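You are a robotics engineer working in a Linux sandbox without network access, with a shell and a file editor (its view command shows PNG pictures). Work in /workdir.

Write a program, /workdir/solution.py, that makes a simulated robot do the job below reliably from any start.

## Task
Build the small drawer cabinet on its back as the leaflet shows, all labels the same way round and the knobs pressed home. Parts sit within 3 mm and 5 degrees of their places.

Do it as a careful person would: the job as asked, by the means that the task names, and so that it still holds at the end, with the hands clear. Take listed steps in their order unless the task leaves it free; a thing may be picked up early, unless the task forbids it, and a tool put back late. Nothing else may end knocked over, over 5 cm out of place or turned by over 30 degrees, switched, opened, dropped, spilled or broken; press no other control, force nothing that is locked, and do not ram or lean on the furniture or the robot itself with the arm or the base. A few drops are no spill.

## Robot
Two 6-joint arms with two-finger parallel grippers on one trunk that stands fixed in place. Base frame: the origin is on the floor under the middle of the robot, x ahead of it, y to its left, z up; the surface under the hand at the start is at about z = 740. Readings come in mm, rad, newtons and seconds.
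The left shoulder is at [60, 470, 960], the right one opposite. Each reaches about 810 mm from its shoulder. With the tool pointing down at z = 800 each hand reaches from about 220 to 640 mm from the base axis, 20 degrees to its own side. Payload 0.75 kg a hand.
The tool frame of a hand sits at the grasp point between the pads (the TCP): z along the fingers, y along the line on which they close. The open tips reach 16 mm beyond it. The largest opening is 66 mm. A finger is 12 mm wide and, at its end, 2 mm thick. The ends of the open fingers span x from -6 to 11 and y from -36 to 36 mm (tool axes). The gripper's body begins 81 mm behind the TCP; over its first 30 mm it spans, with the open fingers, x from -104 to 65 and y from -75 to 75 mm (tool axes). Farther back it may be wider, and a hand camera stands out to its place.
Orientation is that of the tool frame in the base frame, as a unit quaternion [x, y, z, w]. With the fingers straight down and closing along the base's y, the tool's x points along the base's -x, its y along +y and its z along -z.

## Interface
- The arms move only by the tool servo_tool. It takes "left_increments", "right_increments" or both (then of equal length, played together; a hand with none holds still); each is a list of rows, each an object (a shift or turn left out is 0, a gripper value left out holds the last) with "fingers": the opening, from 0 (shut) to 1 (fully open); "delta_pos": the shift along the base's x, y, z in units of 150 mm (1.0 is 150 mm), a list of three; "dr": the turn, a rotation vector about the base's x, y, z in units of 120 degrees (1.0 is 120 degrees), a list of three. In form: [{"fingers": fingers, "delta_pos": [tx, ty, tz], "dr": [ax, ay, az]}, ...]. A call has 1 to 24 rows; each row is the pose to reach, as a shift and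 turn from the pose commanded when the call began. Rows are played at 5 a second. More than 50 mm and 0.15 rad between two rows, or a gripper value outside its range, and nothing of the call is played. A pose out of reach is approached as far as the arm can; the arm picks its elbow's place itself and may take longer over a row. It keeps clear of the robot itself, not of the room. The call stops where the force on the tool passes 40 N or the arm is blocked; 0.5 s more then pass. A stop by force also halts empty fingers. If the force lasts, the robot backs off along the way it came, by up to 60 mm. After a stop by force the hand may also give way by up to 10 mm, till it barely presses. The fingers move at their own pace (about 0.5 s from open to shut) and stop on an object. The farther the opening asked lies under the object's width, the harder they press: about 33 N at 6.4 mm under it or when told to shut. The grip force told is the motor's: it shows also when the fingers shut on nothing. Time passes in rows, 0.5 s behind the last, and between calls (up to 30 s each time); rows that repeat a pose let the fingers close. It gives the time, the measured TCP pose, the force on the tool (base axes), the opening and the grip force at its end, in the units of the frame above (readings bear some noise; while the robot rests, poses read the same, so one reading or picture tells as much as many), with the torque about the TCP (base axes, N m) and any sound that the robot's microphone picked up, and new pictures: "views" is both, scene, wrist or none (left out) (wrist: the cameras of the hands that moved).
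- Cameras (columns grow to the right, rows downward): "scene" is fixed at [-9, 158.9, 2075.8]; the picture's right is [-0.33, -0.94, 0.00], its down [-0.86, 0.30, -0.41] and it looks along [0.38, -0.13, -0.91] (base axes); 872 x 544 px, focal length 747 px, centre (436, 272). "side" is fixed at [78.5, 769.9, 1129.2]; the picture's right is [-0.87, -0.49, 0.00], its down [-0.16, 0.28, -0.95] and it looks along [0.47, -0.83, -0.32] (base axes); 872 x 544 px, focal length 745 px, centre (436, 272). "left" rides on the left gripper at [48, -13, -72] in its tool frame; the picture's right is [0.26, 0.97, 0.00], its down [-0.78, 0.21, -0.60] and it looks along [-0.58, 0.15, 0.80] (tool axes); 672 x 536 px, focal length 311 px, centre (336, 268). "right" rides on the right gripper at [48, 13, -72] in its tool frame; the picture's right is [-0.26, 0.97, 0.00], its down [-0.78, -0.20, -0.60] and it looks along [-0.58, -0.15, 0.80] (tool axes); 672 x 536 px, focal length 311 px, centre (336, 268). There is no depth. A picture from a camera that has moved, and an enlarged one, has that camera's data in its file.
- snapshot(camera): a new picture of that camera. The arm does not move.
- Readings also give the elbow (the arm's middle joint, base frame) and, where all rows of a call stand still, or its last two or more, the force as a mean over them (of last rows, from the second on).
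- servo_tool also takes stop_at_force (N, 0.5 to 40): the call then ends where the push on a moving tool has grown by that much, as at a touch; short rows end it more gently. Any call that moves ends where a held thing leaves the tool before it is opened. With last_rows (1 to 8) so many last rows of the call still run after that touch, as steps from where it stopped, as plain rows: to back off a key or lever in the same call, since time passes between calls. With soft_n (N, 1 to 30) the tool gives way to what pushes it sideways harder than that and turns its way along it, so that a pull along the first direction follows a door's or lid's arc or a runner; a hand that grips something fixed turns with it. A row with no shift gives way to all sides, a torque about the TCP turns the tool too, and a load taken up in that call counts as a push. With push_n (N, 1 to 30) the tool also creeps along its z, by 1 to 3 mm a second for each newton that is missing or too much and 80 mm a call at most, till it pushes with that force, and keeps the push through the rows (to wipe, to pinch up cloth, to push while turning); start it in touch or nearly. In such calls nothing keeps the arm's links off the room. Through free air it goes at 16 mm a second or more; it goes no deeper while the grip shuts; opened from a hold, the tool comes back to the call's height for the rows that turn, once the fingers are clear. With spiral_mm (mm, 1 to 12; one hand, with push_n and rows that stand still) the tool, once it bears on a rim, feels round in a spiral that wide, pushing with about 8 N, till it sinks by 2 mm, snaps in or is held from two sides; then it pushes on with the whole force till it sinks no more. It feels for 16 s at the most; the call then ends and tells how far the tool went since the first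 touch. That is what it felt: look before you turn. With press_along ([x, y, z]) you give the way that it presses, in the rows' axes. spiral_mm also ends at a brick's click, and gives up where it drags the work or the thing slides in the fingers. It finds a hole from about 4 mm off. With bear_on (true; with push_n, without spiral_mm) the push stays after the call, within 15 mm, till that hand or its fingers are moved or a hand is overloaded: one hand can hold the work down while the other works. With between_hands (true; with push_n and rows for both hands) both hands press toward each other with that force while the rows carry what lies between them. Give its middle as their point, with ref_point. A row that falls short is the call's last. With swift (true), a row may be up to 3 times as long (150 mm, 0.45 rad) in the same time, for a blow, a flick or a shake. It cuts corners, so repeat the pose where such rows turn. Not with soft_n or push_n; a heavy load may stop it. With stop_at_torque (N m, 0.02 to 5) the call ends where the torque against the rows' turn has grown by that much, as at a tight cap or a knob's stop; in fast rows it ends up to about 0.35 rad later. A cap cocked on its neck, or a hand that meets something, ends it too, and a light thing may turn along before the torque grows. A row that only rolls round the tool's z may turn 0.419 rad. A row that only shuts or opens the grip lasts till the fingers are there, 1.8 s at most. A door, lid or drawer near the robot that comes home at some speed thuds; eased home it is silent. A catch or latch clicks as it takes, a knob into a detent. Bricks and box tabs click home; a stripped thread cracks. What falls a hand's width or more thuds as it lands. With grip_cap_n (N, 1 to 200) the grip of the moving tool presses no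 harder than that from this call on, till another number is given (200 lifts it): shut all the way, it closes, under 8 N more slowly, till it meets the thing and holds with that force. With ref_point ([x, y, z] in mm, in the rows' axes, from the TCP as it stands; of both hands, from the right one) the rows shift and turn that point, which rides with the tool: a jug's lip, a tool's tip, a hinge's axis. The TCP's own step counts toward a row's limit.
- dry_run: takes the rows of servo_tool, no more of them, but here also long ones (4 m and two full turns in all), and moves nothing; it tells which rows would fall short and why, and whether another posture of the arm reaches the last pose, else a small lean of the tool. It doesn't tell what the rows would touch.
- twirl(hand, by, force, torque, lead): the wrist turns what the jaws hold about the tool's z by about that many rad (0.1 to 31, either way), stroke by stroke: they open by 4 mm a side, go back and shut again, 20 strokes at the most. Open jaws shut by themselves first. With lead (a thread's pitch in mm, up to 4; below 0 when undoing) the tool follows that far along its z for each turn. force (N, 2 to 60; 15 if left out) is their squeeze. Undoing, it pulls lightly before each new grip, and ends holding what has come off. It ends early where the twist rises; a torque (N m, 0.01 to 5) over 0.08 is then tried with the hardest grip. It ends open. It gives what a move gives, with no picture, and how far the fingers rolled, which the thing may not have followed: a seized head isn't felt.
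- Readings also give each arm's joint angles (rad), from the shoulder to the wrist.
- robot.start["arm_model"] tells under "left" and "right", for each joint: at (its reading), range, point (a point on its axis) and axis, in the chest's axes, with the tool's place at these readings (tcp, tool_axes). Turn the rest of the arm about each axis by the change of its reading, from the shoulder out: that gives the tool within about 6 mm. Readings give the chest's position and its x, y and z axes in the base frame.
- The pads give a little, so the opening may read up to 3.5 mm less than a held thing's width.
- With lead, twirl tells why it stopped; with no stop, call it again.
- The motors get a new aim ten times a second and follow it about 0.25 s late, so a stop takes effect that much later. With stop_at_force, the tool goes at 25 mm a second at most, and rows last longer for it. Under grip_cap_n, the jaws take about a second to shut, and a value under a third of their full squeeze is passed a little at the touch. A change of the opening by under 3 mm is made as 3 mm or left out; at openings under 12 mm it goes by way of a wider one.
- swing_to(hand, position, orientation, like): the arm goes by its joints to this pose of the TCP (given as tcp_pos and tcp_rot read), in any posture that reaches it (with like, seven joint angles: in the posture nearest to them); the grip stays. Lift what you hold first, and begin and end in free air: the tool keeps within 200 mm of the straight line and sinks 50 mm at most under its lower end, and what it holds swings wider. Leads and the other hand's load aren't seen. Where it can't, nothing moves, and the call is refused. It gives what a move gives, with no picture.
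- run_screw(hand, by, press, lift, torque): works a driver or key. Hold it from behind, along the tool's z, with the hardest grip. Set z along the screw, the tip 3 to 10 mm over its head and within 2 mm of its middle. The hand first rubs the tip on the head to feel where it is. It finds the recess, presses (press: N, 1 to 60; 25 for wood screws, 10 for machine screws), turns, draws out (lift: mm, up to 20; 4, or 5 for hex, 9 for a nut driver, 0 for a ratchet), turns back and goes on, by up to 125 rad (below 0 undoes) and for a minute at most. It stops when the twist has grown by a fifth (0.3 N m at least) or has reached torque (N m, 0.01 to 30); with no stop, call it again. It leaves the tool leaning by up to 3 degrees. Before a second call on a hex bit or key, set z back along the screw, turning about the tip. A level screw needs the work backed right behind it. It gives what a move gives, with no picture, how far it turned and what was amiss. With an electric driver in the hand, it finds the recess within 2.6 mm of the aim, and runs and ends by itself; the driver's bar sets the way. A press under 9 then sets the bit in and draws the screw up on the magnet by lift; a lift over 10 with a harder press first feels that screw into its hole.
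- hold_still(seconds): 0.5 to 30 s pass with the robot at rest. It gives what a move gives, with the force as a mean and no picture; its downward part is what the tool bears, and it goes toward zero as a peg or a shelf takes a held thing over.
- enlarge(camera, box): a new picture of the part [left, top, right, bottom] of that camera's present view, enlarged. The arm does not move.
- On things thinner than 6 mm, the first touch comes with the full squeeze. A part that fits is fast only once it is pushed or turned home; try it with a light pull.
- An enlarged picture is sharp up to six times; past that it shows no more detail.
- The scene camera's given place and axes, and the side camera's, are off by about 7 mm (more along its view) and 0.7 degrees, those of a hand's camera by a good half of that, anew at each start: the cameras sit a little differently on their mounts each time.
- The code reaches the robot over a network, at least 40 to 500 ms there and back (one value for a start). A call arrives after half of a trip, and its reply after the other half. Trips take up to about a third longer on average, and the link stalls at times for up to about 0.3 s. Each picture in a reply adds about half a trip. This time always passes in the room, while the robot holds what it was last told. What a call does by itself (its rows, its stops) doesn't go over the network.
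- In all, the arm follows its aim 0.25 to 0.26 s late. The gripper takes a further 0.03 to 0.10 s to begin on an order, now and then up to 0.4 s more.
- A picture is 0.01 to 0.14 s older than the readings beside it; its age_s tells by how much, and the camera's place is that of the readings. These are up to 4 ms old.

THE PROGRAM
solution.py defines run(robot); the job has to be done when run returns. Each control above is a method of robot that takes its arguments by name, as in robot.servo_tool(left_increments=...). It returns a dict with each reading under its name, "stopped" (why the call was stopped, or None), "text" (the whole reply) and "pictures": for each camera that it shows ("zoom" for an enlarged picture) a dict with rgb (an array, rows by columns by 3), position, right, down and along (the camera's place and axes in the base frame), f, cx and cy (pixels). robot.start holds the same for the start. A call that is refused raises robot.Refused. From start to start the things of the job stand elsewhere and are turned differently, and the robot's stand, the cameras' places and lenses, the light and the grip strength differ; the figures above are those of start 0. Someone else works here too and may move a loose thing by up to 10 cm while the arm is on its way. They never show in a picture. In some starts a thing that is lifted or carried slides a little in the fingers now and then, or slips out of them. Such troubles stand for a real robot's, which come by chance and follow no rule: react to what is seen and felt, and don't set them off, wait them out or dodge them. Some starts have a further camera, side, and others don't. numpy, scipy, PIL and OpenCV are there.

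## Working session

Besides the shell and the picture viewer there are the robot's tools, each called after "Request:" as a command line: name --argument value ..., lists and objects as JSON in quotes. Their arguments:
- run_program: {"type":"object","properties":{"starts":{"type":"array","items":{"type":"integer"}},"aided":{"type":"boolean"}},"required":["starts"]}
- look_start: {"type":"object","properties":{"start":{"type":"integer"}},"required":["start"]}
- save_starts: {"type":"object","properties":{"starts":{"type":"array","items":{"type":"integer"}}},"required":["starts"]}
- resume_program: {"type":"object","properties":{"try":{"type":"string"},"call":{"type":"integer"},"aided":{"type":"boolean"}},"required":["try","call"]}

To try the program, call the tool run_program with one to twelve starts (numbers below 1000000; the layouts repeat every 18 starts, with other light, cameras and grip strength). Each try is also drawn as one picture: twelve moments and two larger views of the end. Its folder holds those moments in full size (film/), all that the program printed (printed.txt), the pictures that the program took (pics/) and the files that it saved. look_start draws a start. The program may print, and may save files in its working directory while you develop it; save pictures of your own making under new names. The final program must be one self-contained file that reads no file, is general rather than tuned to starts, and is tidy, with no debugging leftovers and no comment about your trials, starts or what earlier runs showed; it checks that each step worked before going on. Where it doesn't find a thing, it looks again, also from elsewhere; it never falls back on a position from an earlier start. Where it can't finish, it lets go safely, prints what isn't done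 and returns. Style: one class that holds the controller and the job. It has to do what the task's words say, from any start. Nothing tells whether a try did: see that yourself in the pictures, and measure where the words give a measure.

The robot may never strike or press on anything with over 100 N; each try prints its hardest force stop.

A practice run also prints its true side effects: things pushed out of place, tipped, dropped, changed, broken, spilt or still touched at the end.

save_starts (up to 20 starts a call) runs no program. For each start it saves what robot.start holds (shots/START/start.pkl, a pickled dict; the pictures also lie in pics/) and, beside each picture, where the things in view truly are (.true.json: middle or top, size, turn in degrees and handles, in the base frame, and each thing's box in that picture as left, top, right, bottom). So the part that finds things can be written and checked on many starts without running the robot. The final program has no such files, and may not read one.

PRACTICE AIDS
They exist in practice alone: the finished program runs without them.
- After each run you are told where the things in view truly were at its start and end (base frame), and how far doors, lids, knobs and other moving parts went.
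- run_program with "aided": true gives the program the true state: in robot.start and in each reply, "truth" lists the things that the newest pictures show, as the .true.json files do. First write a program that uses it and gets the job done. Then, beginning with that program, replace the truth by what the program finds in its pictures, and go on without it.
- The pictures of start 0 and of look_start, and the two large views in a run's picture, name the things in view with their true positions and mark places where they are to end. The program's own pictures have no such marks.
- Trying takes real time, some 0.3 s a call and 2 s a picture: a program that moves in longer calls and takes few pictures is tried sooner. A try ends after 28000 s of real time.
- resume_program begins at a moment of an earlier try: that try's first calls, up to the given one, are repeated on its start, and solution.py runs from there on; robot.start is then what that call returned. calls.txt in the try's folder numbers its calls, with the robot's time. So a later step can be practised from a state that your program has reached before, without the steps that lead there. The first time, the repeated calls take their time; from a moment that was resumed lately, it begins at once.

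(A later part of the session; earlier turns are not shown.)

```bash
cd /workdir && ls && wc -l p/*.py devkit.py && cat p/a_geom.py p/b_kit.py
```

```text
__pycache__
an1.py
an10.py
an11.py
an12.py
an13.py
an14.py
an15.py
an1b.py
an2.py
an3.py
an4.py
an5.py
an6.py
an7.py
an8.py
an9.py
dev0.py
devkit.py
kin0.py
lib.py
lib0.py
mk.sh
mont.py
p
pics
rows.pkl
runs
shots
solution.py
start0
t
tr.py
v
vis0.py
vis1.py
x
   131 p/a_geom.py
   299 p/b_kit.py
   309 p/c_arm.py
   227 p/d_see.py
   331 p/e_find.py
   297 p/f_hand.py
   318 p/g_job.py
     3 p/z_run.py
   147 devkit.py
  2062 total
"""Builds the small drawer cabinet on its back with two arms and their hand cameras.

Lengths are in mm. A pose is a 4 x 4 matrix, and a box is the matrix that maps the cube
[-1, 1]^3 onto it. Most helpers take whole stacks of them.
"""
from types import SimpleNamespace as Record

import cv2
import numpy as np
from scipy.optimize import least_squares, linear_sum_assignment
from scipy.spatial.transform import Rotation

X, Y, Z = np.eye(3)
CUBE = np.array([(x, y, z) for x in (-1, 1) for y in (-1, 1) for z in (-1, 1)], float)


# ---------------------------------------------------------------------------- geometry

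def pose(axes=np.eye(3), place=np.zeros(3)):
    T = np.zeros(np.broadcast_shapes(np.shape(axes)[:-2], np.shape(place)[:-1]) + (4, 4))
    T[..., :3, :3], T[..., :3, 3], T[..., 3, 3] = axes, place, 1
    return T


def spin(vector):
    vector = np.asarray(vector, float)
    return Rotation.from_rotvec(vector.reshape(-1, 3)).as_matrix().reshape(vector.shape + (3,))


def unspin(axes):
    return Rotation.from_matrix(axes.reshape(-1, 3, 3)).as_rotvec().reshape(axes.shape[:-1])


def shift(x=0, y=0, z=0):
    return pose(place=np.stack(np.broadcast_arrays(x, y, z), -1))


def turn(axis, degrees):
    return pose(spin(np.radians(degrees)[..., None] * axis))


def flat(x, y, z, degrees):
    return shift(x, y, z) @ turn(Z, degrees)


def twist(six):
    return pose(spin(six[..., 3:]), six[..., :3])


def untwist(T):
    return np.concatenate([T[..., :3, 3], unspin(T[..., :3, :3])], -1)


def inv(T):
    back = np.swapaxes(T[..., :3, :3], -1, -2)
    return pose(back, -(back @ T[..., :3, 3:])[..., 0])


def apply(T, points):
    return np.atleast_2d(points) @ np.swapaxes(T[..., :3, :3], -1, -2) + T[..., None, :3, 3]


def at(T):
    return T[..., :3, 3]


def heading(vector):
    return np.degrees(np.arctan2(vector[..., 1], vector[..., 0]))


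def wrap(degrees, period=360):
    return (degrees + period / 2) % period - period / 2


def norm(vector):
    return np.linalg.norm(vector, axis=-1)


def grid(*ranges):
    return [a.ravel() for a in np.meshgrid(*ranges, indexing="ij")]


def between(A, B, share):
    """The poses at these shares of the straight way from A to B."""
    share = np.asarray(share, float)[..., None]
    return pose(A[:3, :3] @ spin(share * unspin(A[:3, :3].T @ B[:3, :3])), at(A) + share * (at(B) - at(A)))


def boxes(*spans):
    """Boxes from rows of x0, x1, y0, y1, z0, z1."""
    spans = np.reshape(spans, (-1, 3, 2)).astype(float)
    return pose(np.eye(3) * np.ptp(spans, axis=2)[:, None] / 2, spans.mean(2))


def grown(some, margin):
    some = some.copy()
    some[..., :3, :3] *= 1 + margin / np.linalg.norm(some[..., :3, :3], axis=-2, keepdims=True)
    return some


def gap(movers, others, far=40.0):
    """For each stack of boxes in movers, its least distance from the others (separating axes)."""
    if len(movers) > 250:
        return np.concatenate([gap(movers[k:k + 250], others, far) for k in range(0, len(movers), 250)])
    out = np.full(len(movers), far)
    a, b = np.linalg.norm(movers[..., :3, :3], axis=-2), np.linalg.norm(others[:, :3, :3], axis=-2)
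    axes = others[:, :3, :3] / b[:, None]
    offsets = np.einsum("pnmi,mij->pnmj", at(movers)[:, :, None] - at(others), axes, optimize=True)
    p, n, m = np.nonzero(norm(np.maximum(abs(offsets) - b, 0)) - norm(a)[..., None] < far)
    a, b, t = a[p, n], b[m], offsets[p, n, m]
    R = np.swapaxes(axes[m], 1, 2) @ (movers[p, n, :3, :3] / a[:, None])
    S, i, j = abs(R), [1, 2, 0], [2, 0, 1]
    faces = abs(t) - b - (S * a[:, None]).sum(2)
    own_faces = abs((R * t[..., None]).sum(1)) - a - (S * b[..., None]).sum(1)
    crossed = (abs(t[:, j, None] * R[:, i] - t[:, i, None] * R[:, j]) - 0.05
               - b[:, i, None] * S[:, j] - b[:, j, None] * S[:, i]
               - a[:, None, i] * S[..., j] - a[:, None, j] * S[..., i]) / np.sqrt(np.maximum(1 - R * R, 1e-6))
    np.minimum.at(out, p, np.hstack([faces, own_faces, crossed.reshape(-1, 9)]).max(1))
    return out


def hidden(eye, points, screens):
    """Which points lie in or behind any of the boxes, seen from the eye."""
    back = np.linalg.inv(screens)
    origin = apply(back, eye[None]).astype(np.float32)
    rays = ((points - eye) @ np.swapaxes(back[:, :3, :3], 1, 2) + 1e-9).astype(np.float32)
    middle, half = -origin / rays, 1 / abs(rays)
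    enter, leave = (middle - half).max(2), (middle + half).min(2)
    return ((enter < leave) & (enter > 0) & (enter < 1)).any(0)


# ---------------------------------------------------------------------------- the kit
# A part's frame has its origin in the middle of its underside and x along its length.

TABLE = 740.0
BOARD_TOP, GROOVE_FLOOR, CARCASS_TOP = 12.0, 4.0, 100.0
GROOVE_X, HOUSINGS = 95.5, (-81.0, -27.0, 27.0, 81.0)
RACK_FLOOR, RACK_SLOTS = 8.0, 36.0 * np.arange(-3, 4)
TRAY_TOP, TRAY_HOLES = 12.0, np.array([(-128, y, 12.0) for y in range(-100, 101, 50)])
NO_SIDE = np.zeros(3)


def outline(x0, x1, y0, y1, z, bright=1):
    """The edges of a level rectangle, each with the side on which the picture is brighter."""
    return [((x0, y0, z), (x1, y0, z), bright * Y), ((x0, y1, z), (x1, y1, z), -bright * Y),
            ((x0, y0, z), (x0, y1, z), bright * X), ((x1, y0, z), (x1, y1, z), -bright * X)]


def posts(xs, ys, z0, z1):
    return [((x, y, z0), (x, y, z1), NO_SIDE) for x in xs for y in ys]


def make_shape(kind, size, edges, solid=None, marks=(), step=3.0):
    """A part's hull, the boxes that hide things, points along its edges, and telling bright-dark pairs."""
    hull = boxes((-size[0] / 2, size[0] / 2, -size[1] / 2, size[1] / 2, 0, size[2]))
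    rows = []
    for a, b, bright in edges:
        a, b = np.array(a, float), np.array(b, float)
        count = max(1, int(norm(b - a) / step))
        rows += [(a + (b - a) * (k + 0.5) / count, (b - a) / norm(b - a), bright) for k in range(count)]
    points, along, bright = np.swapaxes(rows, 0, 1)
    return Record(kind=kind, size=np.array(size, float), hull=hull, points=points, along=along, bright=bright,
                  solid=grown(hull if solid is None else boxes(*solid), -0.12),
                  marks=np.array(marks or [(NO_SIDE, NO_SIDE)], float))


def corners(shape, T, scale=1):
    """The corners of a part's hull at these poses; every second one is a top corner."""
    return apply(T @ shape.hull[0], CUBE * scale)


def board_shape():
    edges = outline(-111, 111, -99, 99, BOARD_TOP)
    for x in (-GROOVE_X, GROOVE_X):
        edges += outline(x - 4.8, x + 4.8, -89.3, 89.3, BOARD_TOP, -1)
    return make_shape("board", (222, 198, BOARD_TOP), edges, step=4.0)


def side_shape():
    """The housings face +y."""
    ends = [-89] + [x + d for x in HOUSINGS for d in (-3.3, 3.3)] + [89]
    front, _, *short = outline(-89, 89, -4.5, 4.5, 96)
    edges = [front] + short + posts((-89, 89), (-4.5, 4.5), 0, 96) + outline(-89, 89, -4.5, 4.5, 0, 0)[:2]
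    solid = [(-89, 89, -4.5, 1.5, 0, 96)]
    for x0, x1 in zip(ends[::2], ends[1::2]):
        solid.append((x0, x1, -4.5, 4.5, 0, 96))
        edges.append(((x0, 4.5, 96), (x1, 4.5, 96), -Y))
    for x in HOUSINGS:
        back, _, *cheeks = outline(x - 3.3, x + 3.3, 1.5, 4.5, 96, -1)
        edges += [back] + cheeks + posts((x - 3.3, x + 3.3), (4.5,), 0, 96)
    marks = [((x + s * 5.6, 3, 96), (x + s, 3, 96)) for x in HOUSINGS for s in (-1, 1)]
    return make_shape("side", (178, 9, 96), edges, solid, marks)


def panel_shape(kind, length, slot=None, marks=()):
    a = length / 2
    edges = posts((-a, a), (-3, 3), 0, 88) + outline(-a, a, -3, 3, 0, 0)[:2]
    if slot is None:
        return make_shape(kind, (length, 6, 88), edges + outline(-a, a, -3, 3, 88))
    edges += posts((-3.3, 3.3), (-3, 3), *slot) + outline(-3.3, 3.3, -3, 3, 44, 0)[:2]
    for x0, x1 in [(-a, -3.3), (3.3, a)] if slot[1] == 88 else [(-a, a)]:
        edges += outline(x0, x1, -3, 3, 88)
    solid = [(-a, -3.3, -3, 3, 0, 88), (3.3, a, -3, 3, 0, 88), (-a, a, -3, 3, 44 - slot[0], 88 - slot[0])]
    return make_shape(kind, (length, 6, 88), edges, solid, marks)


def ring(radius, z, bright, count=12):
    """The edges of a level circle; bright is 1 where its inside is the brighter side."""
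    rim = apply(turn(Z, np.arange(count + 1) * 360 / count), X)[:, 0] * radius / np.cos(np.pi / count)
    return [(a + z * Z, b + z * Z, -bright * (a + b)) for a, b in zip(rim, rim[1:])]


def drawer_shape(length):
    """It stands on its back with the coloured front on top; the label lies toward -y, the open side toward +y."""
    a = length / 2
    edges = (outline(-a, a, -23.5, 23.5, 88, 0) + outline(-a, a, -23.5, 23.5, 82, 0) + outline(-a, a, -23.5, 21.5, 0, 0)
             + posts((-a, a), (-23.5, 21.5), 0, 82) + outline(-22, 22, -20.5, -11.5, 88) + ring(4, 88, 0)
             + posts((4 - a, a - 4), (21.5,), 5, 82) + outline(4 - a, a - 4, 0, 21.5, 5, 0)[1:2])
    solid = [(-a, a, -23.5, 23.5, 82, 88), (-a, a, -23.5, -19.5, 0, 88), (-a, a, -23.5, 21.5, 0, 5),
             (-a, 4 - a, -23.5, 21.5, 0, 88), (a - 4, a, -23.5, 21.5, 0, 88)]
    shape = make_shape("drawer", (length, 47, 88), edges, solid)
    xs, ys, zs = np.linspace(8 - a, a - 8, int(a / 6)), (-15, -5, 5, 15), range(12, 80, 12)
    shape.painted = np.vstack([np.transpose(g) for g in (
        grid(xs, ys[1:], (82, 88)), grid(xs, (-23.5, 23.5), 85), grid((-a, a), ys, 85))])
    shape.bare = np.vstack([np.transpose(g) for g in (
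        grid(xs, (-23.5, -19.5), zs), grid(xs, ys, (0, 5)), grid((-a, 4 - a, a - 4, a), ys, zs))])
    return shape


BOARD, SIDE = board_shape(), side_shape()
PLAIN = panel_shape("plain panel", 187)
SLOTTED = panel_shape("slotted panel", 187, (44, 88),
                      [((s * 7, y, 88), (s * 1.5, y, 88)) for s in (-1, 1) for y in (-1, 1)])
UPRIGHT = panel_shape("upright", 101, (0, 44),
                      [((s * 45, 0, 88), (s * x, 0, 88)) for s in (-1, 1) for x in (56, 65, 75, 85)])
RACK = make_shape("rack", (200, 250, 30), outline(-100, 100, -125, 125, RACK_FLOOR, 0),
                  [(-100, 100, -125, 125, 0, RACK_FLOOR), (-45, 45, -125, 125, 0, 30)])
TRAY = make_shape("tray", (300, 250, TRAY_TOP), outline(-150, 150, -125, 125, TRAY_TOP, 0), step=5.0)
LEAFLET = make_shape("leaflet", (4, 420, 297), posts((0,), (-210, 210), 0, 297) + outline(0, 1, -210, 210, 0, 0)[2:3])
DRAWER, WIDE_DRAWER = drawer_shape(87), drawer_shape(181)
# A knob from its peg's tip upward, in round slices: bottom, top, radius.
KNOB_SLICES = np.array([(0, 6, 3.7), (6, 7.3, 6.2), (7.3, 13, 5.1), (13, 15.5, 7.2), (15.5, 22.3, 9), (22.3, 24, 8)])
KNOB = make_shape("knob", (18, 18, 24), ring(8, 24, 1), [(-6, 6, -6, 6, 6, 24)])
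KNOB_LYING = shift(z=7.7) @ turn(Y, 73) @ shift(z=-12)
# The drawers as the leaflet places them: name, shape, x and y on the board.
DRAWERS = [("wide", WIDE_DRAWER, 0, -54), ("green", DRAWER, -47, 0), ("blue", DRAWER, 47, 0),
           ("red", DRAWER, -47, 54), ("yellow", DRAWER, 47, 54)]
# Colours, counted from the table's: ranges of log red/green, log blue/green and log green.
TINTS = {"table": [(-0.12, 0.1, -0.13, 0.1, -1.2, 0.6)],
         "wide": [(0.06, 0.23, 0.07, 0.32, -0.4, 9), (0.06, 0.36, 0.02, 0.32, 0.25, 9)],
         "green": [(-9, -0.1, -9, -0.08, -9, 9)],
         "blue": [(-9, 0.1, 0.34, 9, -9, 9)],
         "red": [(0.75, 9, -0.3, 0.3, -9, 9)],
         "yellow": [(0.15, 0.6, -9, -0.34, 0.12, 9), (0.15, 0.7, -9, -0.9, -9, 9)],
         "tray": [(0.3, 0.75, -0.45, 0.02, -1.5, 0.05)],
         "wood": [(0.18, 0.55, -0.35, 0.1, -0.15, 9)],
         "paper": [(0.12, 0.36, -0.03, 0.2, 0.15, 9)]}


# ---------------------------------------------------------------------------- the robot

JOINTS = [0, 1, 3, 4, 5, 6]
# What each joint lags by (rad): a fixed part, and a part for each mm that the wrist is held out.
SAG = np.array([(0, 3.1, -8, 0, -1, 0), (0, -0.0475, 0, 0, 0, 0)]) * 1e-3
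FRICTION = np.array([(2.2, 0, 5.8, 2, 2.4, 2), (0, 0.029, 0, 0, 0, 0)]) * 1e-3
STIFFNESS = np.array([43, 265, 227, 10, 37, 10]) * 1e3  # N mm for each rad of lag
OFFSET_SPREAD = (0.015, 0.012, 0.012, 0.04, 0.025, 0.045)  # how far the joints may be off their readings, rad
TIP, FULL_OPENING = 16.0, 66.0
PALM = boxes((-19, 21, -76, 76, -96, -70), (-36, 34, -76, 76, -99, -93), (-39, 26, -23, 23, -132, -86),
             (-114, -39, -23, 23, -139, -92), (20, 68, -28, 28, -95, -68), (-36, 36, -36, 36, -215, -130))
# A finger in slices: x0, x1, how far its inner and outer faces stand from the opening, z0, z1.
FINGER = np.array([(-3.5, 9.5, 0, 4.5, 10, 16), (-7, 12, 0.5, 7.5, 4, 10), (-10, 14, 1, 11, -4, 4),
                   (-13, 18, 2, 16, -14, -4), (-19, 23, 3, 21, -28, -14), (-26, 31, 4, 27, -70, -28)])
ROBOT_BODY = boxes((-200, 180, -640, 640, 700, 835), (-60, 150, 380, 560, 835, 910),
                   (-60, 150, -560, -380, 835, 910), (-200, 60, -120, 120, 835, 1700))
WALL = boxes((-400, 1000, -800, -605, 700, 1700))  # the table's right end stands at a wall


def fingertip_shape():
    """The outline of the fully open fingertips, as a hand's camera sees it."""
    edges = []
    for mirror in (1, 1, 1), (1, -1, 1):
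        a, b, c, d, e = np.array([(11.5, 42.85, 0), (8.26, 36, 16.1), (8.26, 32.8, 16.1), (-1.2, 32.8, 16.1),
                                  (-7.16, 34.45, 0)]) * mirror
        edges += [(a, b, X), (c, d, -Y * mirror), (d, e, -Y * mirror)]
    return make_shape("fingertips", (1, 1, 1), edges, step=1.0)


FINGERTIPS = fingertip_shape()
PINCH, APPROACH, RETREAT = 12.0, 55.0, 40.0  # how far beyond the TCP the fingers pinch, and how far back a grip begins and ends


def pinches(xs, leans, height, width, opening, near=30, tolerance=1.5, sink=0.0, cant=0):
    """Tool poses that close across a part's y from above and lean along its length.

    The hand settles within the tolerance when it is near, and then goes lower than the pose by the sink.
    It comes canted crosswise by so many degrees; the part then tips into line as the fingers shut.
    """
    x, lean, half_turn = grid(xs, leans, (0, 180))
    poses = shift(x, 0, height) @ turn(Y, lean) @ turn(Z, half_turn) @ turn(X, 180) @ shift(-3.5, 0, -PINCH)
    return Record(poses=poses, width=width, opening=opening, near=near, tolerance=tolerance, sink=sink,
                  cant=shift(z=height) @ turn(X, cant) @ shift(z=-height), cost=(x / 70) ** 2 + (lean / 55) ** 2 + abs(cant) / 6,
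                  few=(x * lean >= 0) & np.isin(abs(x), (0, max(xs))) & (lean % 10 == 0))


def reframed(grips, *frames):
    """The same grips in each of these frames."""
    poses = np.reshape(frames, (-1, 1, 4, 4)) @ grips.poses
    return Record(**{**vars(grips), "poses": poses.reshape(-1, 4, 4), "cost": np.tile(grips.cost, len(poses))})


def chosen(grips, some):
    return Record(**{**vars(grips), "poses": grips.poses[some], "cost": grips.cost[some]})


BOARD_GRIPS = reframed(pinches(range(-70, 71, 10), (-25, -15, 0, 15, 25), BOARD_TOP - 0.5, 10.7, 17.5, 12, 0.7),
                       flat(-105.2, 0, 0, 90), flat(105.2, 0, 0, 90))
STANDING_KNOB_GRIPS = reframed(pinches([0], (-30, -15, 0, 15, 30), 19, 18, 32, tolerance=0.7),
                               turn(Z, np.arange(0, 180, 30)))
LYING_KNOB_GRIPS = pinches([0], (-27, -35, -43), 19.5, 18, 30, tolerance=0.7, sink=1.0)
# A lying knob is carried across its head, or end to end.
KNOB_CARRYING_GRIPS = [
    reframed(pinches([0], range(-30, 31, 15), -0.5, 18, 28, tolerance=0.7, sink=2.0), shift(z=19) @ turn(Y, -73)),
    reframed(pinches([0], range(-30, 31, 10), 7.5, 24, 36, tolerance=0.7, sink=4.5), inv(KNOB_LYING) @ turn(Z, 90))]


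def drawer_carrying_grips(shape):
    """Across the front or the back, and through the open side round an end wall."""
    a, wall = shape.size[0] / 2, pose(np.column_stack([Z, X, Y]), 44 * Z)
    return [reframed(pinches((10 - a, 0, a - 10), range(-60, 61, 10), 85, 47, 64), np.eye(4), shift(z=88) @ turn(Y, 180)),
            reframed(pinches((-20, -10, 0), range(-60, 61, 10), 14, 4, 22), shift(2 - a) @ wall, shift(a - 2) @ wall),
            *(pinches((20 - a, 0, a - 20), range(-30, 31, 15), 79, 47, 65, cant=cant) for cant in (-14, 14))]


# ---------------------------------------------------------------------------- the leaflet's steps
# The fits are tighter than the arms are exact. So a part goes in with one bottom corner first, is pressed
# lightly against the walls at that corner, and only then is set straight.

def leaning(shape, signs, steps, waist=0.0):
    """Poses of a part, counted from its place, that lead with the bottom corner of these signs.

    A step holds how far the part dips toward that corner lengthwise and crosswise (degrees), the corner's
    shift outward, lengthwise and crosswise, and upward (mm), and its push outward and downward (N).
    The crosswise dip turns about the height of the waist.
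    """
    (sx, sy), (pitch, roll, x, y, z) = signs, np.transpose(steps)[:5]
    end, flank = shift(sx * shape.size[0] / 2), shift(0, sy * shape.size[1] / 2, waist)
    return shift(sx * x, sy * y, z) @ flank @ turn(X, -sy * roll) @ inv(flank) @ end @ turn(Y, sx * pitch) @ inv(end)


def askew(signs, steps):
    """Poses of a panel, counted from its place, from the crosswise shifts of both ends, and lengthwise and up."""
    (sx, sy), (a, b, x, z) = signs, np.transpose(steps)
    return flat(sx * x, sy * (a + b) / 2, z, sx * sy * np.degrees(np.arcsin((a - b) / PLAIN.size[0])))


def corner_place(name, shape, grips, homes, steps, waist=0.0, signs=((1, 1), (1, -1), (-1, 1), (-1, -1)), costs=0.0):
    ways = [Record(home=home, signs=s, poses=home @ leaning(shape, s, steps, waist)) for home in homes for s in signs]
    return Record(name=name, shape=shape, grips=grips, ways=ways, costs=costs, steps=np.array(steps), waist=waist)


def side_place(sign):
    steps = [(4, 14, -5, -4, 20, 0, 0, 0), (4, 14, -5, -4, 4, 0, 0, 0), (4, 14, 0, 0, 3, 0.6, 0.6, 0.3),
             (4, 0, 0, 0, 0, 0.7, 0.4, 0.3), (0, 0, 0, 0, -1, 0.5, 0, 0.7), (0, 0, 0, 0, -1, 0, 0, 1.2)]
    return corner_place("side", SIDE, pinches(range(-40, 41, 10), range(-45, 46, 5), 82, 9, 24),
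                        [flat(sign * GROOVE_X, 0, GROOVE_FLOOR, sign * 90)], steps)


def panel_place(shape, y):
    """A panel goes down askew between the sides, then swings straight so that its ends latch into the housings."""
    ahead = 3 if abs(y) > 50 else 20
    steps = [(ahead, ahead - 64, 0, 100), (ahead, ahead - 64, 0, 74), (3, -42, 3, 74), (-1, -42, 3, 74), (0, -8, 0, 74),
             (0, 5, 0, 74), (0, -5, 0, 74), (5, 0, 0, 74), (-5, 0, 0, 74), (0, 0, 0, 74), (0, 0, 0, -1.5)]
    homes = [(flat(0, y, BOARD_TOP, angle), np.sign(y) * sign) for angle, sign in ((0, 1), (180, -1))]
    ways = [Record(home=home, poses=home @ askew((end, sign), steps)) for home, sign in homes for end in (1, -1)]
    xs = [x for x in range(-40, 41, 10) if shape is PLAIN or abs(x) > 15]
    return Record(name=shape.kind, shape=shape, grips=pinches(xs, range(-45, 46, 5), 74, 6, 22), ways=ways, costs=0.0)


def upright_place():
    steps = [(10, 10, -5, -3, 100, 0, 0, 0), (10, 10, -5, -3, 84, 0, 0, 0), (10, 10, -0.2, -3, 84, 0.7, 0, 0),
             (8, 10, -1.2, -3, 76, 0.5, 0, 1), (4, 10, -0.5, -3, 74, 0.3, 0, 1), (0, 10, 0, -3, 66, 0, 0, 0),
             (0, 10, 0, -3, 50, 0, 0, 0), (0, 10, 0, -3, 43.4, 0, 0, 0), (0, 10, 0, 0, 42.5, 0, 0.8, 1),
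             (0, 5, 0, 0, 41, 0, 0.8, 1), (0, 0, 0, 0, 36, 0, 0.3, 1), (0, 0, 0, 0, -1, 0, 0, 0.5)]
    return corner_place("upright", UPRIGHT, pinches(range(-35, 36, 5), range(-45, 46, 5), 74, 6, 22),
                        [flat(0, HOUSINGS[2], BOARD_TOP, angle) for angle in (90, -90)], steps, 44.0)


def drawer_place(colour, shape, x, y):
    """The fingers stay above the carcass: the drawer sinks the last centimetre by itself."""
    dip = np.degrees(np.arcsin(12 / shape.size[0]))
    steps = [(dip, 14, -5, -4, 100, 0, 0, 0), (dip, 14, -5, -4, 82, 0, 0, 0), (dip, 14, 0, -4, 82, 0.7, 0, 0),
             (0, 14, 0, -4, 82, 0.7, 0, 0), (0, 14, 0, 0, 82, 0.2, 0.7, 0), (0, 0, 0, 0, 81, 0, 0.7, 0.3),
             (0, 0, 0, 0, 70, 0, 0.3, 0.5), (0, 0, 0, 0, 11.5, 0, 0.5, 0)]
    return corner_place(colour + " drawer", shape, pinches(range(-20, 21, 10), range(-35, 36, 5), 85, 47, 62),
                        [shift(x, y, BOARD_TOP)], steps, signs=((1, -1), (-1, -1)), costs=(0.5 * (x > 0), 0.5 * (x < 0)))


def knob_place(colour, x, y):
    homes = flat(x, y, BOARD_TOP + 82, np.arange(0, 360, 30))
    return Record(name="knob", shape=KNOB, grips=STANDING_KNOB_GRIPS, drawer=colour + " drawer", costs=0.0,
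                  ways=[Record(home=home, poses=home @ shift(z=np.array([22, 0]))) for home in homes])


CARCASS = ([side_place(1), side_place(-1)] + [panel_place(PLAIN, HOUSINGS[k]) for k in (0, 3, 1)]
           + [panel_place(SLOTTED, HOUSINGS[2]), upright_place()])
CELLS = [drawer_place(*row) for row in DRAWERS]
HOLES = [knob_place(colour, x, y) for colour, _, x, y in DRAWERS]

# Where the right hand's camera looks for drawers and knobs, first and then further, and where they are sought.
TRAY_SIDE = [(340, -120), (350, -300), (480, -420), (500, -290), (640, -320), (570, -180)]
WHOLE_TABLE = [(340, -480), (620, -480), (450, -150), (330, 0), (560, -40), (680, -230)]
LOOSE_AREA = (230, 780, -590, 120)

# Rounds of an edge fit: search width (px), number of guesses, their spread, shrinking tolerances (px).
FINE = [(4, 1, 0.0, (2, 1.5, 1.5)), (4, 1, 0.0, (1.5, 1.5))]
NEAR = [(12, 40, 0.7, (5, 4, 3, 2, 2))] + FINE
WIDE = [(40, 150, 1.0, (12, 8, 6, 4, 3, 3)), (10, 30, 0.2, (4, 3, 2, 2))] + FINE


def freedom(mm, rad, up=None, tilt=None):
    """How far a pose may be off: three shifts and three turns in its own axes."""
    tilt = rad if tilt is None else tilt
    return np.array([mm, mm, mm if up is None else up, tilt, tilt, rad], float)


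class Setback(Exception):
    """A step did not work out."""
```

```bash
cd /workdir && cat p/c_arm.py
```

```text
class CabinetBuilder:
    """The controller of both arms, and the job."""

    def __init__(self, robot):
        self.robot = robot
        self.random = np.random.default_rng(0)
        self.left, self.right = self.arms = [self.make_arm(name) for name in ("left", "right")]
        self.things = []
        self.room = np.concatenate([ROBOT_BODY, WALL, boxes((180, 1000, -900, 900, 700, TABLE))])
        self.unexplored = boxes((180, 1000, -900, 900, TABLE, TABLE + 125), (580, 1000, -900, 900, TABLE, 1100))
        self.board = self.rack = self.tray = self.table_edge = self.site = None
        self.done, self.setbacks, self.snapped = [], 0, False
        self.sightings, self.album = [], []
        self.read(robot.start)
        for arm in self.arms:
            picture = robot.start["pictures"][arm.name]
            arm.aim, arm.sent = arm.q, self.order(arm, arm.q)
            arm.mount = arm.told_mount = inv(arm.tool.local) @ self.camera_pose(picture)
            arm.lens, arm.frame = self.lens(picture), np.array(picture["rgb"].shape[1::-1])

    # ------------------------------------------------------------------------ frames

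    @staticmethod
    def node(local, parent=None, **more):
        return Record(local=local, parent=parent, **more)

    def world(self, node, view=None):
        """The node's pose in the base frame: now, or with the hands where they were in a view."""
        if node.parent is not None:
            return self.world(node.parent, view) @ node.local
        hand = next((arm.name for arm in self.arms if arm.tool is node), None)
        return view.hands[hand] if view and hand else node.local

    def attach(self, node, parent):
        T = self.world(node)
        node.local, node.parent = T if parent is None else inv(self.world(parent)) @ T, parent

    def rides_on(self, node, carrier):
        return node is not None and (node is carrier or self.rides_on(node.parent, carrier))

    def add_thing(self, name, shape, T):
        self.things.append(self.node(T, name=name, shape=shape, placed=False, moves=0))
        return self.things[-1]

    # ------------------------------------------------------------------------ kinematics
    # Joint angles q are the true ones: the motors' readings plus the calibrated offsets.

    def make_arm(self, name):
        model, chest = self.robot.start["arm_model"][name], np.array(self.robot.start["chest position"])
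        angles, axes, points, limits = (np.array(model[k], float)[JOINTS] for k in ("at", "axis", "point", "range"))
        arm = Record(name=name, axes=axes / norm(axes)[:, None], points=points + chest, limits=limits,
                     offsets=np.zeros(6), base=np.eye(4), tool=self.node(np.eye(4)), held=None, grip=None,
                     sag=np.zeros(6), slack=np.zeros(6), in_step=False, fingers=FULL_OPENING, tips_sighting=None)
        links = self.links(arm, -angles)
        # With all angles at zero the arm stands straight up, every axis along one of the base's.
        arm.zero = links[5] @ pose(np.transpose(model["tool_axes"]), model["tcp"] + chest)
        arm.axes = np.round([L[:3, :3] @ a for L, a in zip(links, arm.axes)])
        arm.points = np.array([apply(L, p)[0] for L, p in zip(links, arm.points)])
        arm.points[:, 1], arm.points[3:, 0] = arm.points[0, 1], arm.points[2, 0]
        arm.zero = pose(np.round(arm.zero[:3, :3]), (*arm.points[5, :2], arm.zero[2, 3]))
        arm.shoulder = arm.points[1]
        arm.limbs = pose(place=arm.shoulder) @ boxes((-35, 45, -45, 45, 80, 320), (25, 95, -40, 40, 270, 610))
        return arm

    @staticmethod
    def links(arm, q):
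        T, links = np.eye(4), []
        for k in range(6):
            axes = spin(q[..., k, None] * arm.axes[k])
            T = T @ pose(axes, arm.points[k] - axes @ arm.points[k])
            links.append(T)
        return links

    def forward(self, arm, q):
        return self.links(arm, q)[5] @ arm.zero

    def inverse(self, arm, T):
        """The angles for a pose, elbow up and wrist bent down."""
        motion = T @ inv(arm.zero)
        upper, fore = arm.points[2] - arm.shoulder, arm.points[4] - arm.points[2]
        wrist = apply(motion, arm.points[4])[..., 0, :] - arm.shoulder
        a, b, lean = norm(upper), norm(fore), np.arctan2(upper[0], upper[2])
        bend = np.arccos(np.clip((norm(wrist) ** 2 - a * a - b * b) / (2 * a * b), -1, 1))
        q = np.zeros(T.shape[:-2] + (6,))
        q[..., 0] = arm.axes[0, 2] * np.arctan2(wrist[..., 1], wrist[..., 0])
        q[..., 1] = (np.arctan2(norm(wrist[..., :2]), wrist[..., 2]) - lean
                     - np.arctan2(b * np.sin(bend), a + b * np.cos(bend)))
        q[..., 2] = bend + lean - np.arctan2(fore[0], fore[2])
        basis = np.column_stack([arm.axes[3], arm.axes[4], np.cross(arm.axes[3], arm.axes[4])])
        M = basis.T @ (inv(self.links(arm, q)[2]) @ motion)[..., :3, :3] @ basis
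        q[..., 3] = np.arctan2(M[..., 1, 0], -M[..., 2, 0])
        q[..., 4] = np.arctan2(np.hypot(M[..., 1, 0], M[..., 2, 0]), M[..., 0, 0])
        q[..., 5] = np.arctan2(M[..., 0, 1], M[..., 0, 2]) * np.sign(arm.axes[3] @ arm.axes[5])
        return q

    def angles(self, arm, T):
        return self.inverse(arm, inv(arm.base) @ T)

    def tool_at(self, arm, q):
        return arm.base @ self.forward(arm, q)

    @staticmethod
    def ease(arm, q):
        """Above 0 where the arm can take up these angles; 1 where it has plenty of room."""
        q = q - arm.offsets
        low, high = arm.limits[:, 0] + 0.07, arm.limits[:, 1] - 0.07
        low[[0, 2, 3, 4]], high[[0, 2, 3]] = (-1.0, 0.52, -2.0, 0.2), (1.9, 2.6, 2.0)
        return np.minimum((np.minimum(q - low, high - q) / (0.3, 0.3, 0.5, 0.3, 0.3, 0.3)).min(-1), 1)

    def other(self, arm):
        return self.left if arm is self.right else self.right

    # ------------------------------------------------------------------------ keeping clear

    @staticmethod
    def hand_boxes(opening):
        finger = FINGER + np.array([0, 0, 1, 1, 0, 0]) * opening / 2
        return np.concatenate([boxes(*finger, *finger * (1, 1, -1, -1, 1, 1)), PALM])

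    def arm_boxes(self, arm, q, opening=None, load=None):
        links = self.links(arm, q)
        hand = self.hand_boxes(arm.opening if opening is None else opening)
        hand = hand if load is None else np.concatenate([hand, load])
        limbs = np.stack([links[1] @ arm.limbs[0], links[3] @ arm.limbs[1]], -3)
        return arm.base @ np.concatenate([(links[5] @ arm.zero)[..., None, :, :] @ hand, limbs], -3)

    def obstacles(self, arm=None, skip=()):
        some = [self.room, self.unexplored]
        some += [self.world(t) @ t.shape.hull for t in self.things
                 if not any(t is s for s in skip) and not (arm and t is arm.held)]
        if arm:
            some.append(self.arm_boxes(self.other(arm), self.other(arm).q))
        return np.concatenate(some)

    @staticmethod
    def load(arm):
        return arm.held.local @ arm.held.shape.hull if arm.held else None

    def clearance(self, arm, qs):
        return gap(self.arm_boxes(arm, qs, load=self.load(arm)), self.obstacles(arm))

    # ------------------------------------------------------------------------ moving

    def read(self, reply):
        self.snapped |= "snap" in reply["text"]
        for arm in self.arms:
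            told = pose(Rotation.from_quat(reply[arm.name + "_tcp_rot"]).as_matrix(), reply[arm.name + "_tcp_pos"])
            arm.q = self.inverse(arm, told) + arm.offsets
            arm.tool.local = self.tool_at(arm, arm.q)
            arm.opening = reply[arm.name + "_opening"]
        return reply

    def order(self, arm, q):
        """What to tell the motors so that they come to these angles, against sag and friction."""
        wrist = apply(self.links(arm, q)[2], arm.points[4])[0] - arm.shoulder
        load = np.array([1, norm(wrist[:2])])
        return q - arm.offsets + arm.sag + load @ SAG + load @ FRICTION * arm.slack

    def resync(self, arm):
        """Rows count from the commanded pose, which a stop changes; a swing sets it anew."""
        sent = self.order(arm, arm.q)
        T = self.forward(arm, sent)
        try:
            self.read(self.robot.swing_to(hand=arm.name, position=at(T).tolist(),
                                          orientation=Rotation.from_matrix(T[:3, :3]).as_quat().tolist(),
                                          like=np.insert(sent, 2, 0).tolist()))
        except self.robot.Refused:
            return
        arm.sent, arm.aim, arm.in_step = sent, arm.q, True

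    def play(self, arm, path, fingers=None, limit=45.0, **options):
        """Runs through these joint angles, leading each joint by its sag and friction, in rows of limited length."""
        rows = [arm.sent]
        for q in path:
            arm.slack = np.clip(arm.slack + (q - arm.aim) / 0.001, -1, 1)
            arm.aim = q
            sent = self.order(arm, q)
            step = untwist(inv(self.forward(arm, rows[-1])) @ self.forward(arm, sent))
            count = int(max(norm(step[:3]) / limit, norm(step[3:]) / 0.135)) + 1
            rows += list(np.linspace(rows[-1], sent, count + 1)[1:])
        rows = rows[1:]
        if fingers is not None:
            arm.fingers = float(np.clip(fingers, 0, FULL_OPENING))
        for chunk in np.array_split(np.array(rows), -(-len(rows) // 24)):
            origin, poses = self.forward(arm, arm.sent), self.forward(arm, chunk)
            shifts, turns = (at(poses) - at(origin)) / 150, unspin(poses[:, :3, :3] @ origin[:3, :3].T) / np.radians(120)
            increments = [dict(delta_pos=s.tolist(), dr=t.tolist(), fingers=arm.fingers / FULL_OPENING)
                          for s, t in zip(shifts, turns)]
            reply = self.read(self.robot.servo_tool(**{arm.name + "_increments": increments}, **options))
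            arm.sent = chunk[-1]
            if reply["stopped"]:
                arm.sent, arm.aim, arm.slack, arm.in_step = arm.q - arm.offsets, arm.q, np.zeros(6), False
                raise Setback(f"the {arm.name} arm was stopped: {reply['stopped']}")
        return reply

    def learn_sag(self, arm):
        """In free air, what the joints lag by beyond the model is further sag."""
        arm.sag = np.clip(arm.sag + 0.6 * (arm.sent - self.order(arm, arm.q)), -0.02, 0.02)
        arm.aim = arm.q

    def joint_steps(self, arm, stations, stride=32.0):
        path = []
        for a, b in zip(stations, stations[1:]):
            poses = self.forward(arm, np.linspace(a, b, 13))
            steps = untwist(inv(poses[:-1]) @ poses[1:])
            count = int(12 * max(norm(steps[:, :3]).max() / stride, norm(steps[:, 3:]).max() * 280 / stride)) + 1
            path += list(np.linspace(a, b, count + 1)[1:])

    def raised(self, arm, q, height):
        T = self.tool_at(arm, q)
        inward = (arm.shoulder - at(T)) * (1, 1, 0)
        options = self.angles(arm, pose(place=height * (Z + np.outer((0.2, 0.6, 1.2), inward / norm(inward)))) @ T)
        return next((o for o in options if self.ease(arm, o) > 0), q)

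    def route(self, arm, goal):
        """A clear way through joint space, or None."""
        ends = self.clearance(arm, np.array([arm.q, goal]))
        for attempt in range(60 if ends[1] > 0 else 0):
            height = (0, 25, 60, 110, 170)[attempt % 5]
            stations = [arm.q, self.raised(arm, arm.q, height), self.raised(arm, goal, height), goal]
            if attempt >= 5:
                via = (stations[1] + stations[2]) / 2 + self.random.normal(size=6) * (0.3, 0.25, 0.3, 0.2, 0.2, 0.5)
                if self.ease(arm, via) <= 0:
                    continue
                stations.insert(2, via)
            stations = stations if height else stations[:1] + stations[2:-2] + stations[-1:]
            dense = self.joint_steps(arm, stations, 12.0)
            # Little room at either end is put up with only near that end.
            rows = np.maximum(np.arange(len(dense)) - 6, 0)
            need = np.minimum(np.where(rows, max(ends[0], 2) + rows, ends[0]), ends[1] + rows[::-1])
            need = np.minimum(need - 2, 18 if attempt < 40 else 10)
            if (self.clearance(arm, dense) >= need).all():
                return self.joint_steps(arm, stations)
        return None

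    def travel(self, arm, goal, path=None):
        """Goes to these joint angles through free air."""
        if not arm.in_step:
            self.resync(arm)
        if path is None:
            self.make_way(arm, goal[None], 40)
            path = self.route(arm, goal)
        if path is None and not self.other(arm).held and self.park(self.other(arm)):
            path = self.route(arm, goal)
        if path is None:
            raise Setback(f"no clear way for the {arm.name} arm")
        path = list(path)
        if arm.held and len(path) > 2:
            path = [(2 * arm.q + path[0]) / 3] + path[:-1] + [(path[-2] + 2 * goal) / 3, goal]
        self.play(arm, path + [goal] * 2)
        self.learn_sag(arm)

    def rest_angles(self, arm):
        return self.angles(arm, flat(300, arm.shoulder[1] * 0.85, 1010, 0) @ turn(Y, 180))

    def park(self, arm):
        """Takes the arm to its own side, high above the table. Tells whether it had to move."""
        if not arm.in_step:
            self.resync(arm)
        goal = self.rest_angles(arm)
        path = self.route(arm, goal) if abs(goal - arm.q).max() > 0.1 else None
        if path is not None:
            self.play(arm, path)
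        return path is not None

    def make_way(self, arm, qs, distance):
        """Parks the other arm if it is empty and nearer than this to where the arm is going."""
        other = self.other(arm)
        if not other.held and gap(self.arm_boxes(arm, qs, load=self.load(arm)), self.arm_boxes(other, other.q)).min() < distance:
            self.park(other)

    def glide(self, arm, *stations, stride=8.0, free=True, **options):
        """Moves the tool along straight lines through these poses. In touch with something, give free=False."""
        poses = [self.tool_at(arm, arm.aim)]
        for T in stations:
            step = untwist(inv(poses[-1]) @ T)
            count = int(max(norm(step[:3]), 120 * norm(step[3:])) / stride) + 1
            poses += list(between(poses[-1], T, np.arange(1, count + 1) / count))
        path = self.angles(arm, np.array(poses[1:] + poses[-1:]))
        if self.ease(arm, path).min() < min(self.ease(arm, np.array([arm.q, arm.aim])).min() - 0.05, -0.15):
            raise Setback(f"out of the {arm.name} arm's reach")
        self.make_way(arm, path, 15)
        reply = self.play(arm, path, limit=1.3 * max(stride, 2), **options)
        if free:
            self.learn_sag(arm)
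        return reply

    def loaded(self, arm, poses, points, forces):
        """What to aim at so that the soft arm, held at these poses, presses with these forces at these points."""
        q = self.angles(arm, poses)
        torques = [(L[..., :3, :3] @ axis * np.cross(points - apply(L, point)[..., 0, :], forces)).sum(-1)
                   for L, axis, point in zip(arm.base @ np.array(self.links(arm, q)), arm.axes, arm.points)]
        return self.tool_at(arm, q + np.stack(torques, -1) / STIFFNESS)

    def settle(self, arm, T, points=np.zeros((1, 3)), tolerance=0.8, height=1.5):
        """In free air, corrects the tool's pose until these points of its frame are where T puts them."""
        for k in range(6):
            error = apply(arm.tool.local, points) - apply(T, points)
            if norm(error[:, :2]).max() < tolerance + 0.1 * k and abs(error[:, 2]).max() < height:
                return
            if k > 1 and norm(error).max() > 4:
                arm.sag = np.zeros(6)
                raise Setback(f"something is in the {arm.name} hand's way")
            self.glide(arm, T)

    def set_fingers(self, arm, opening, **options):
        return self.play(arm, [arm.aim] * 3, fingers=opening, **options)
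```

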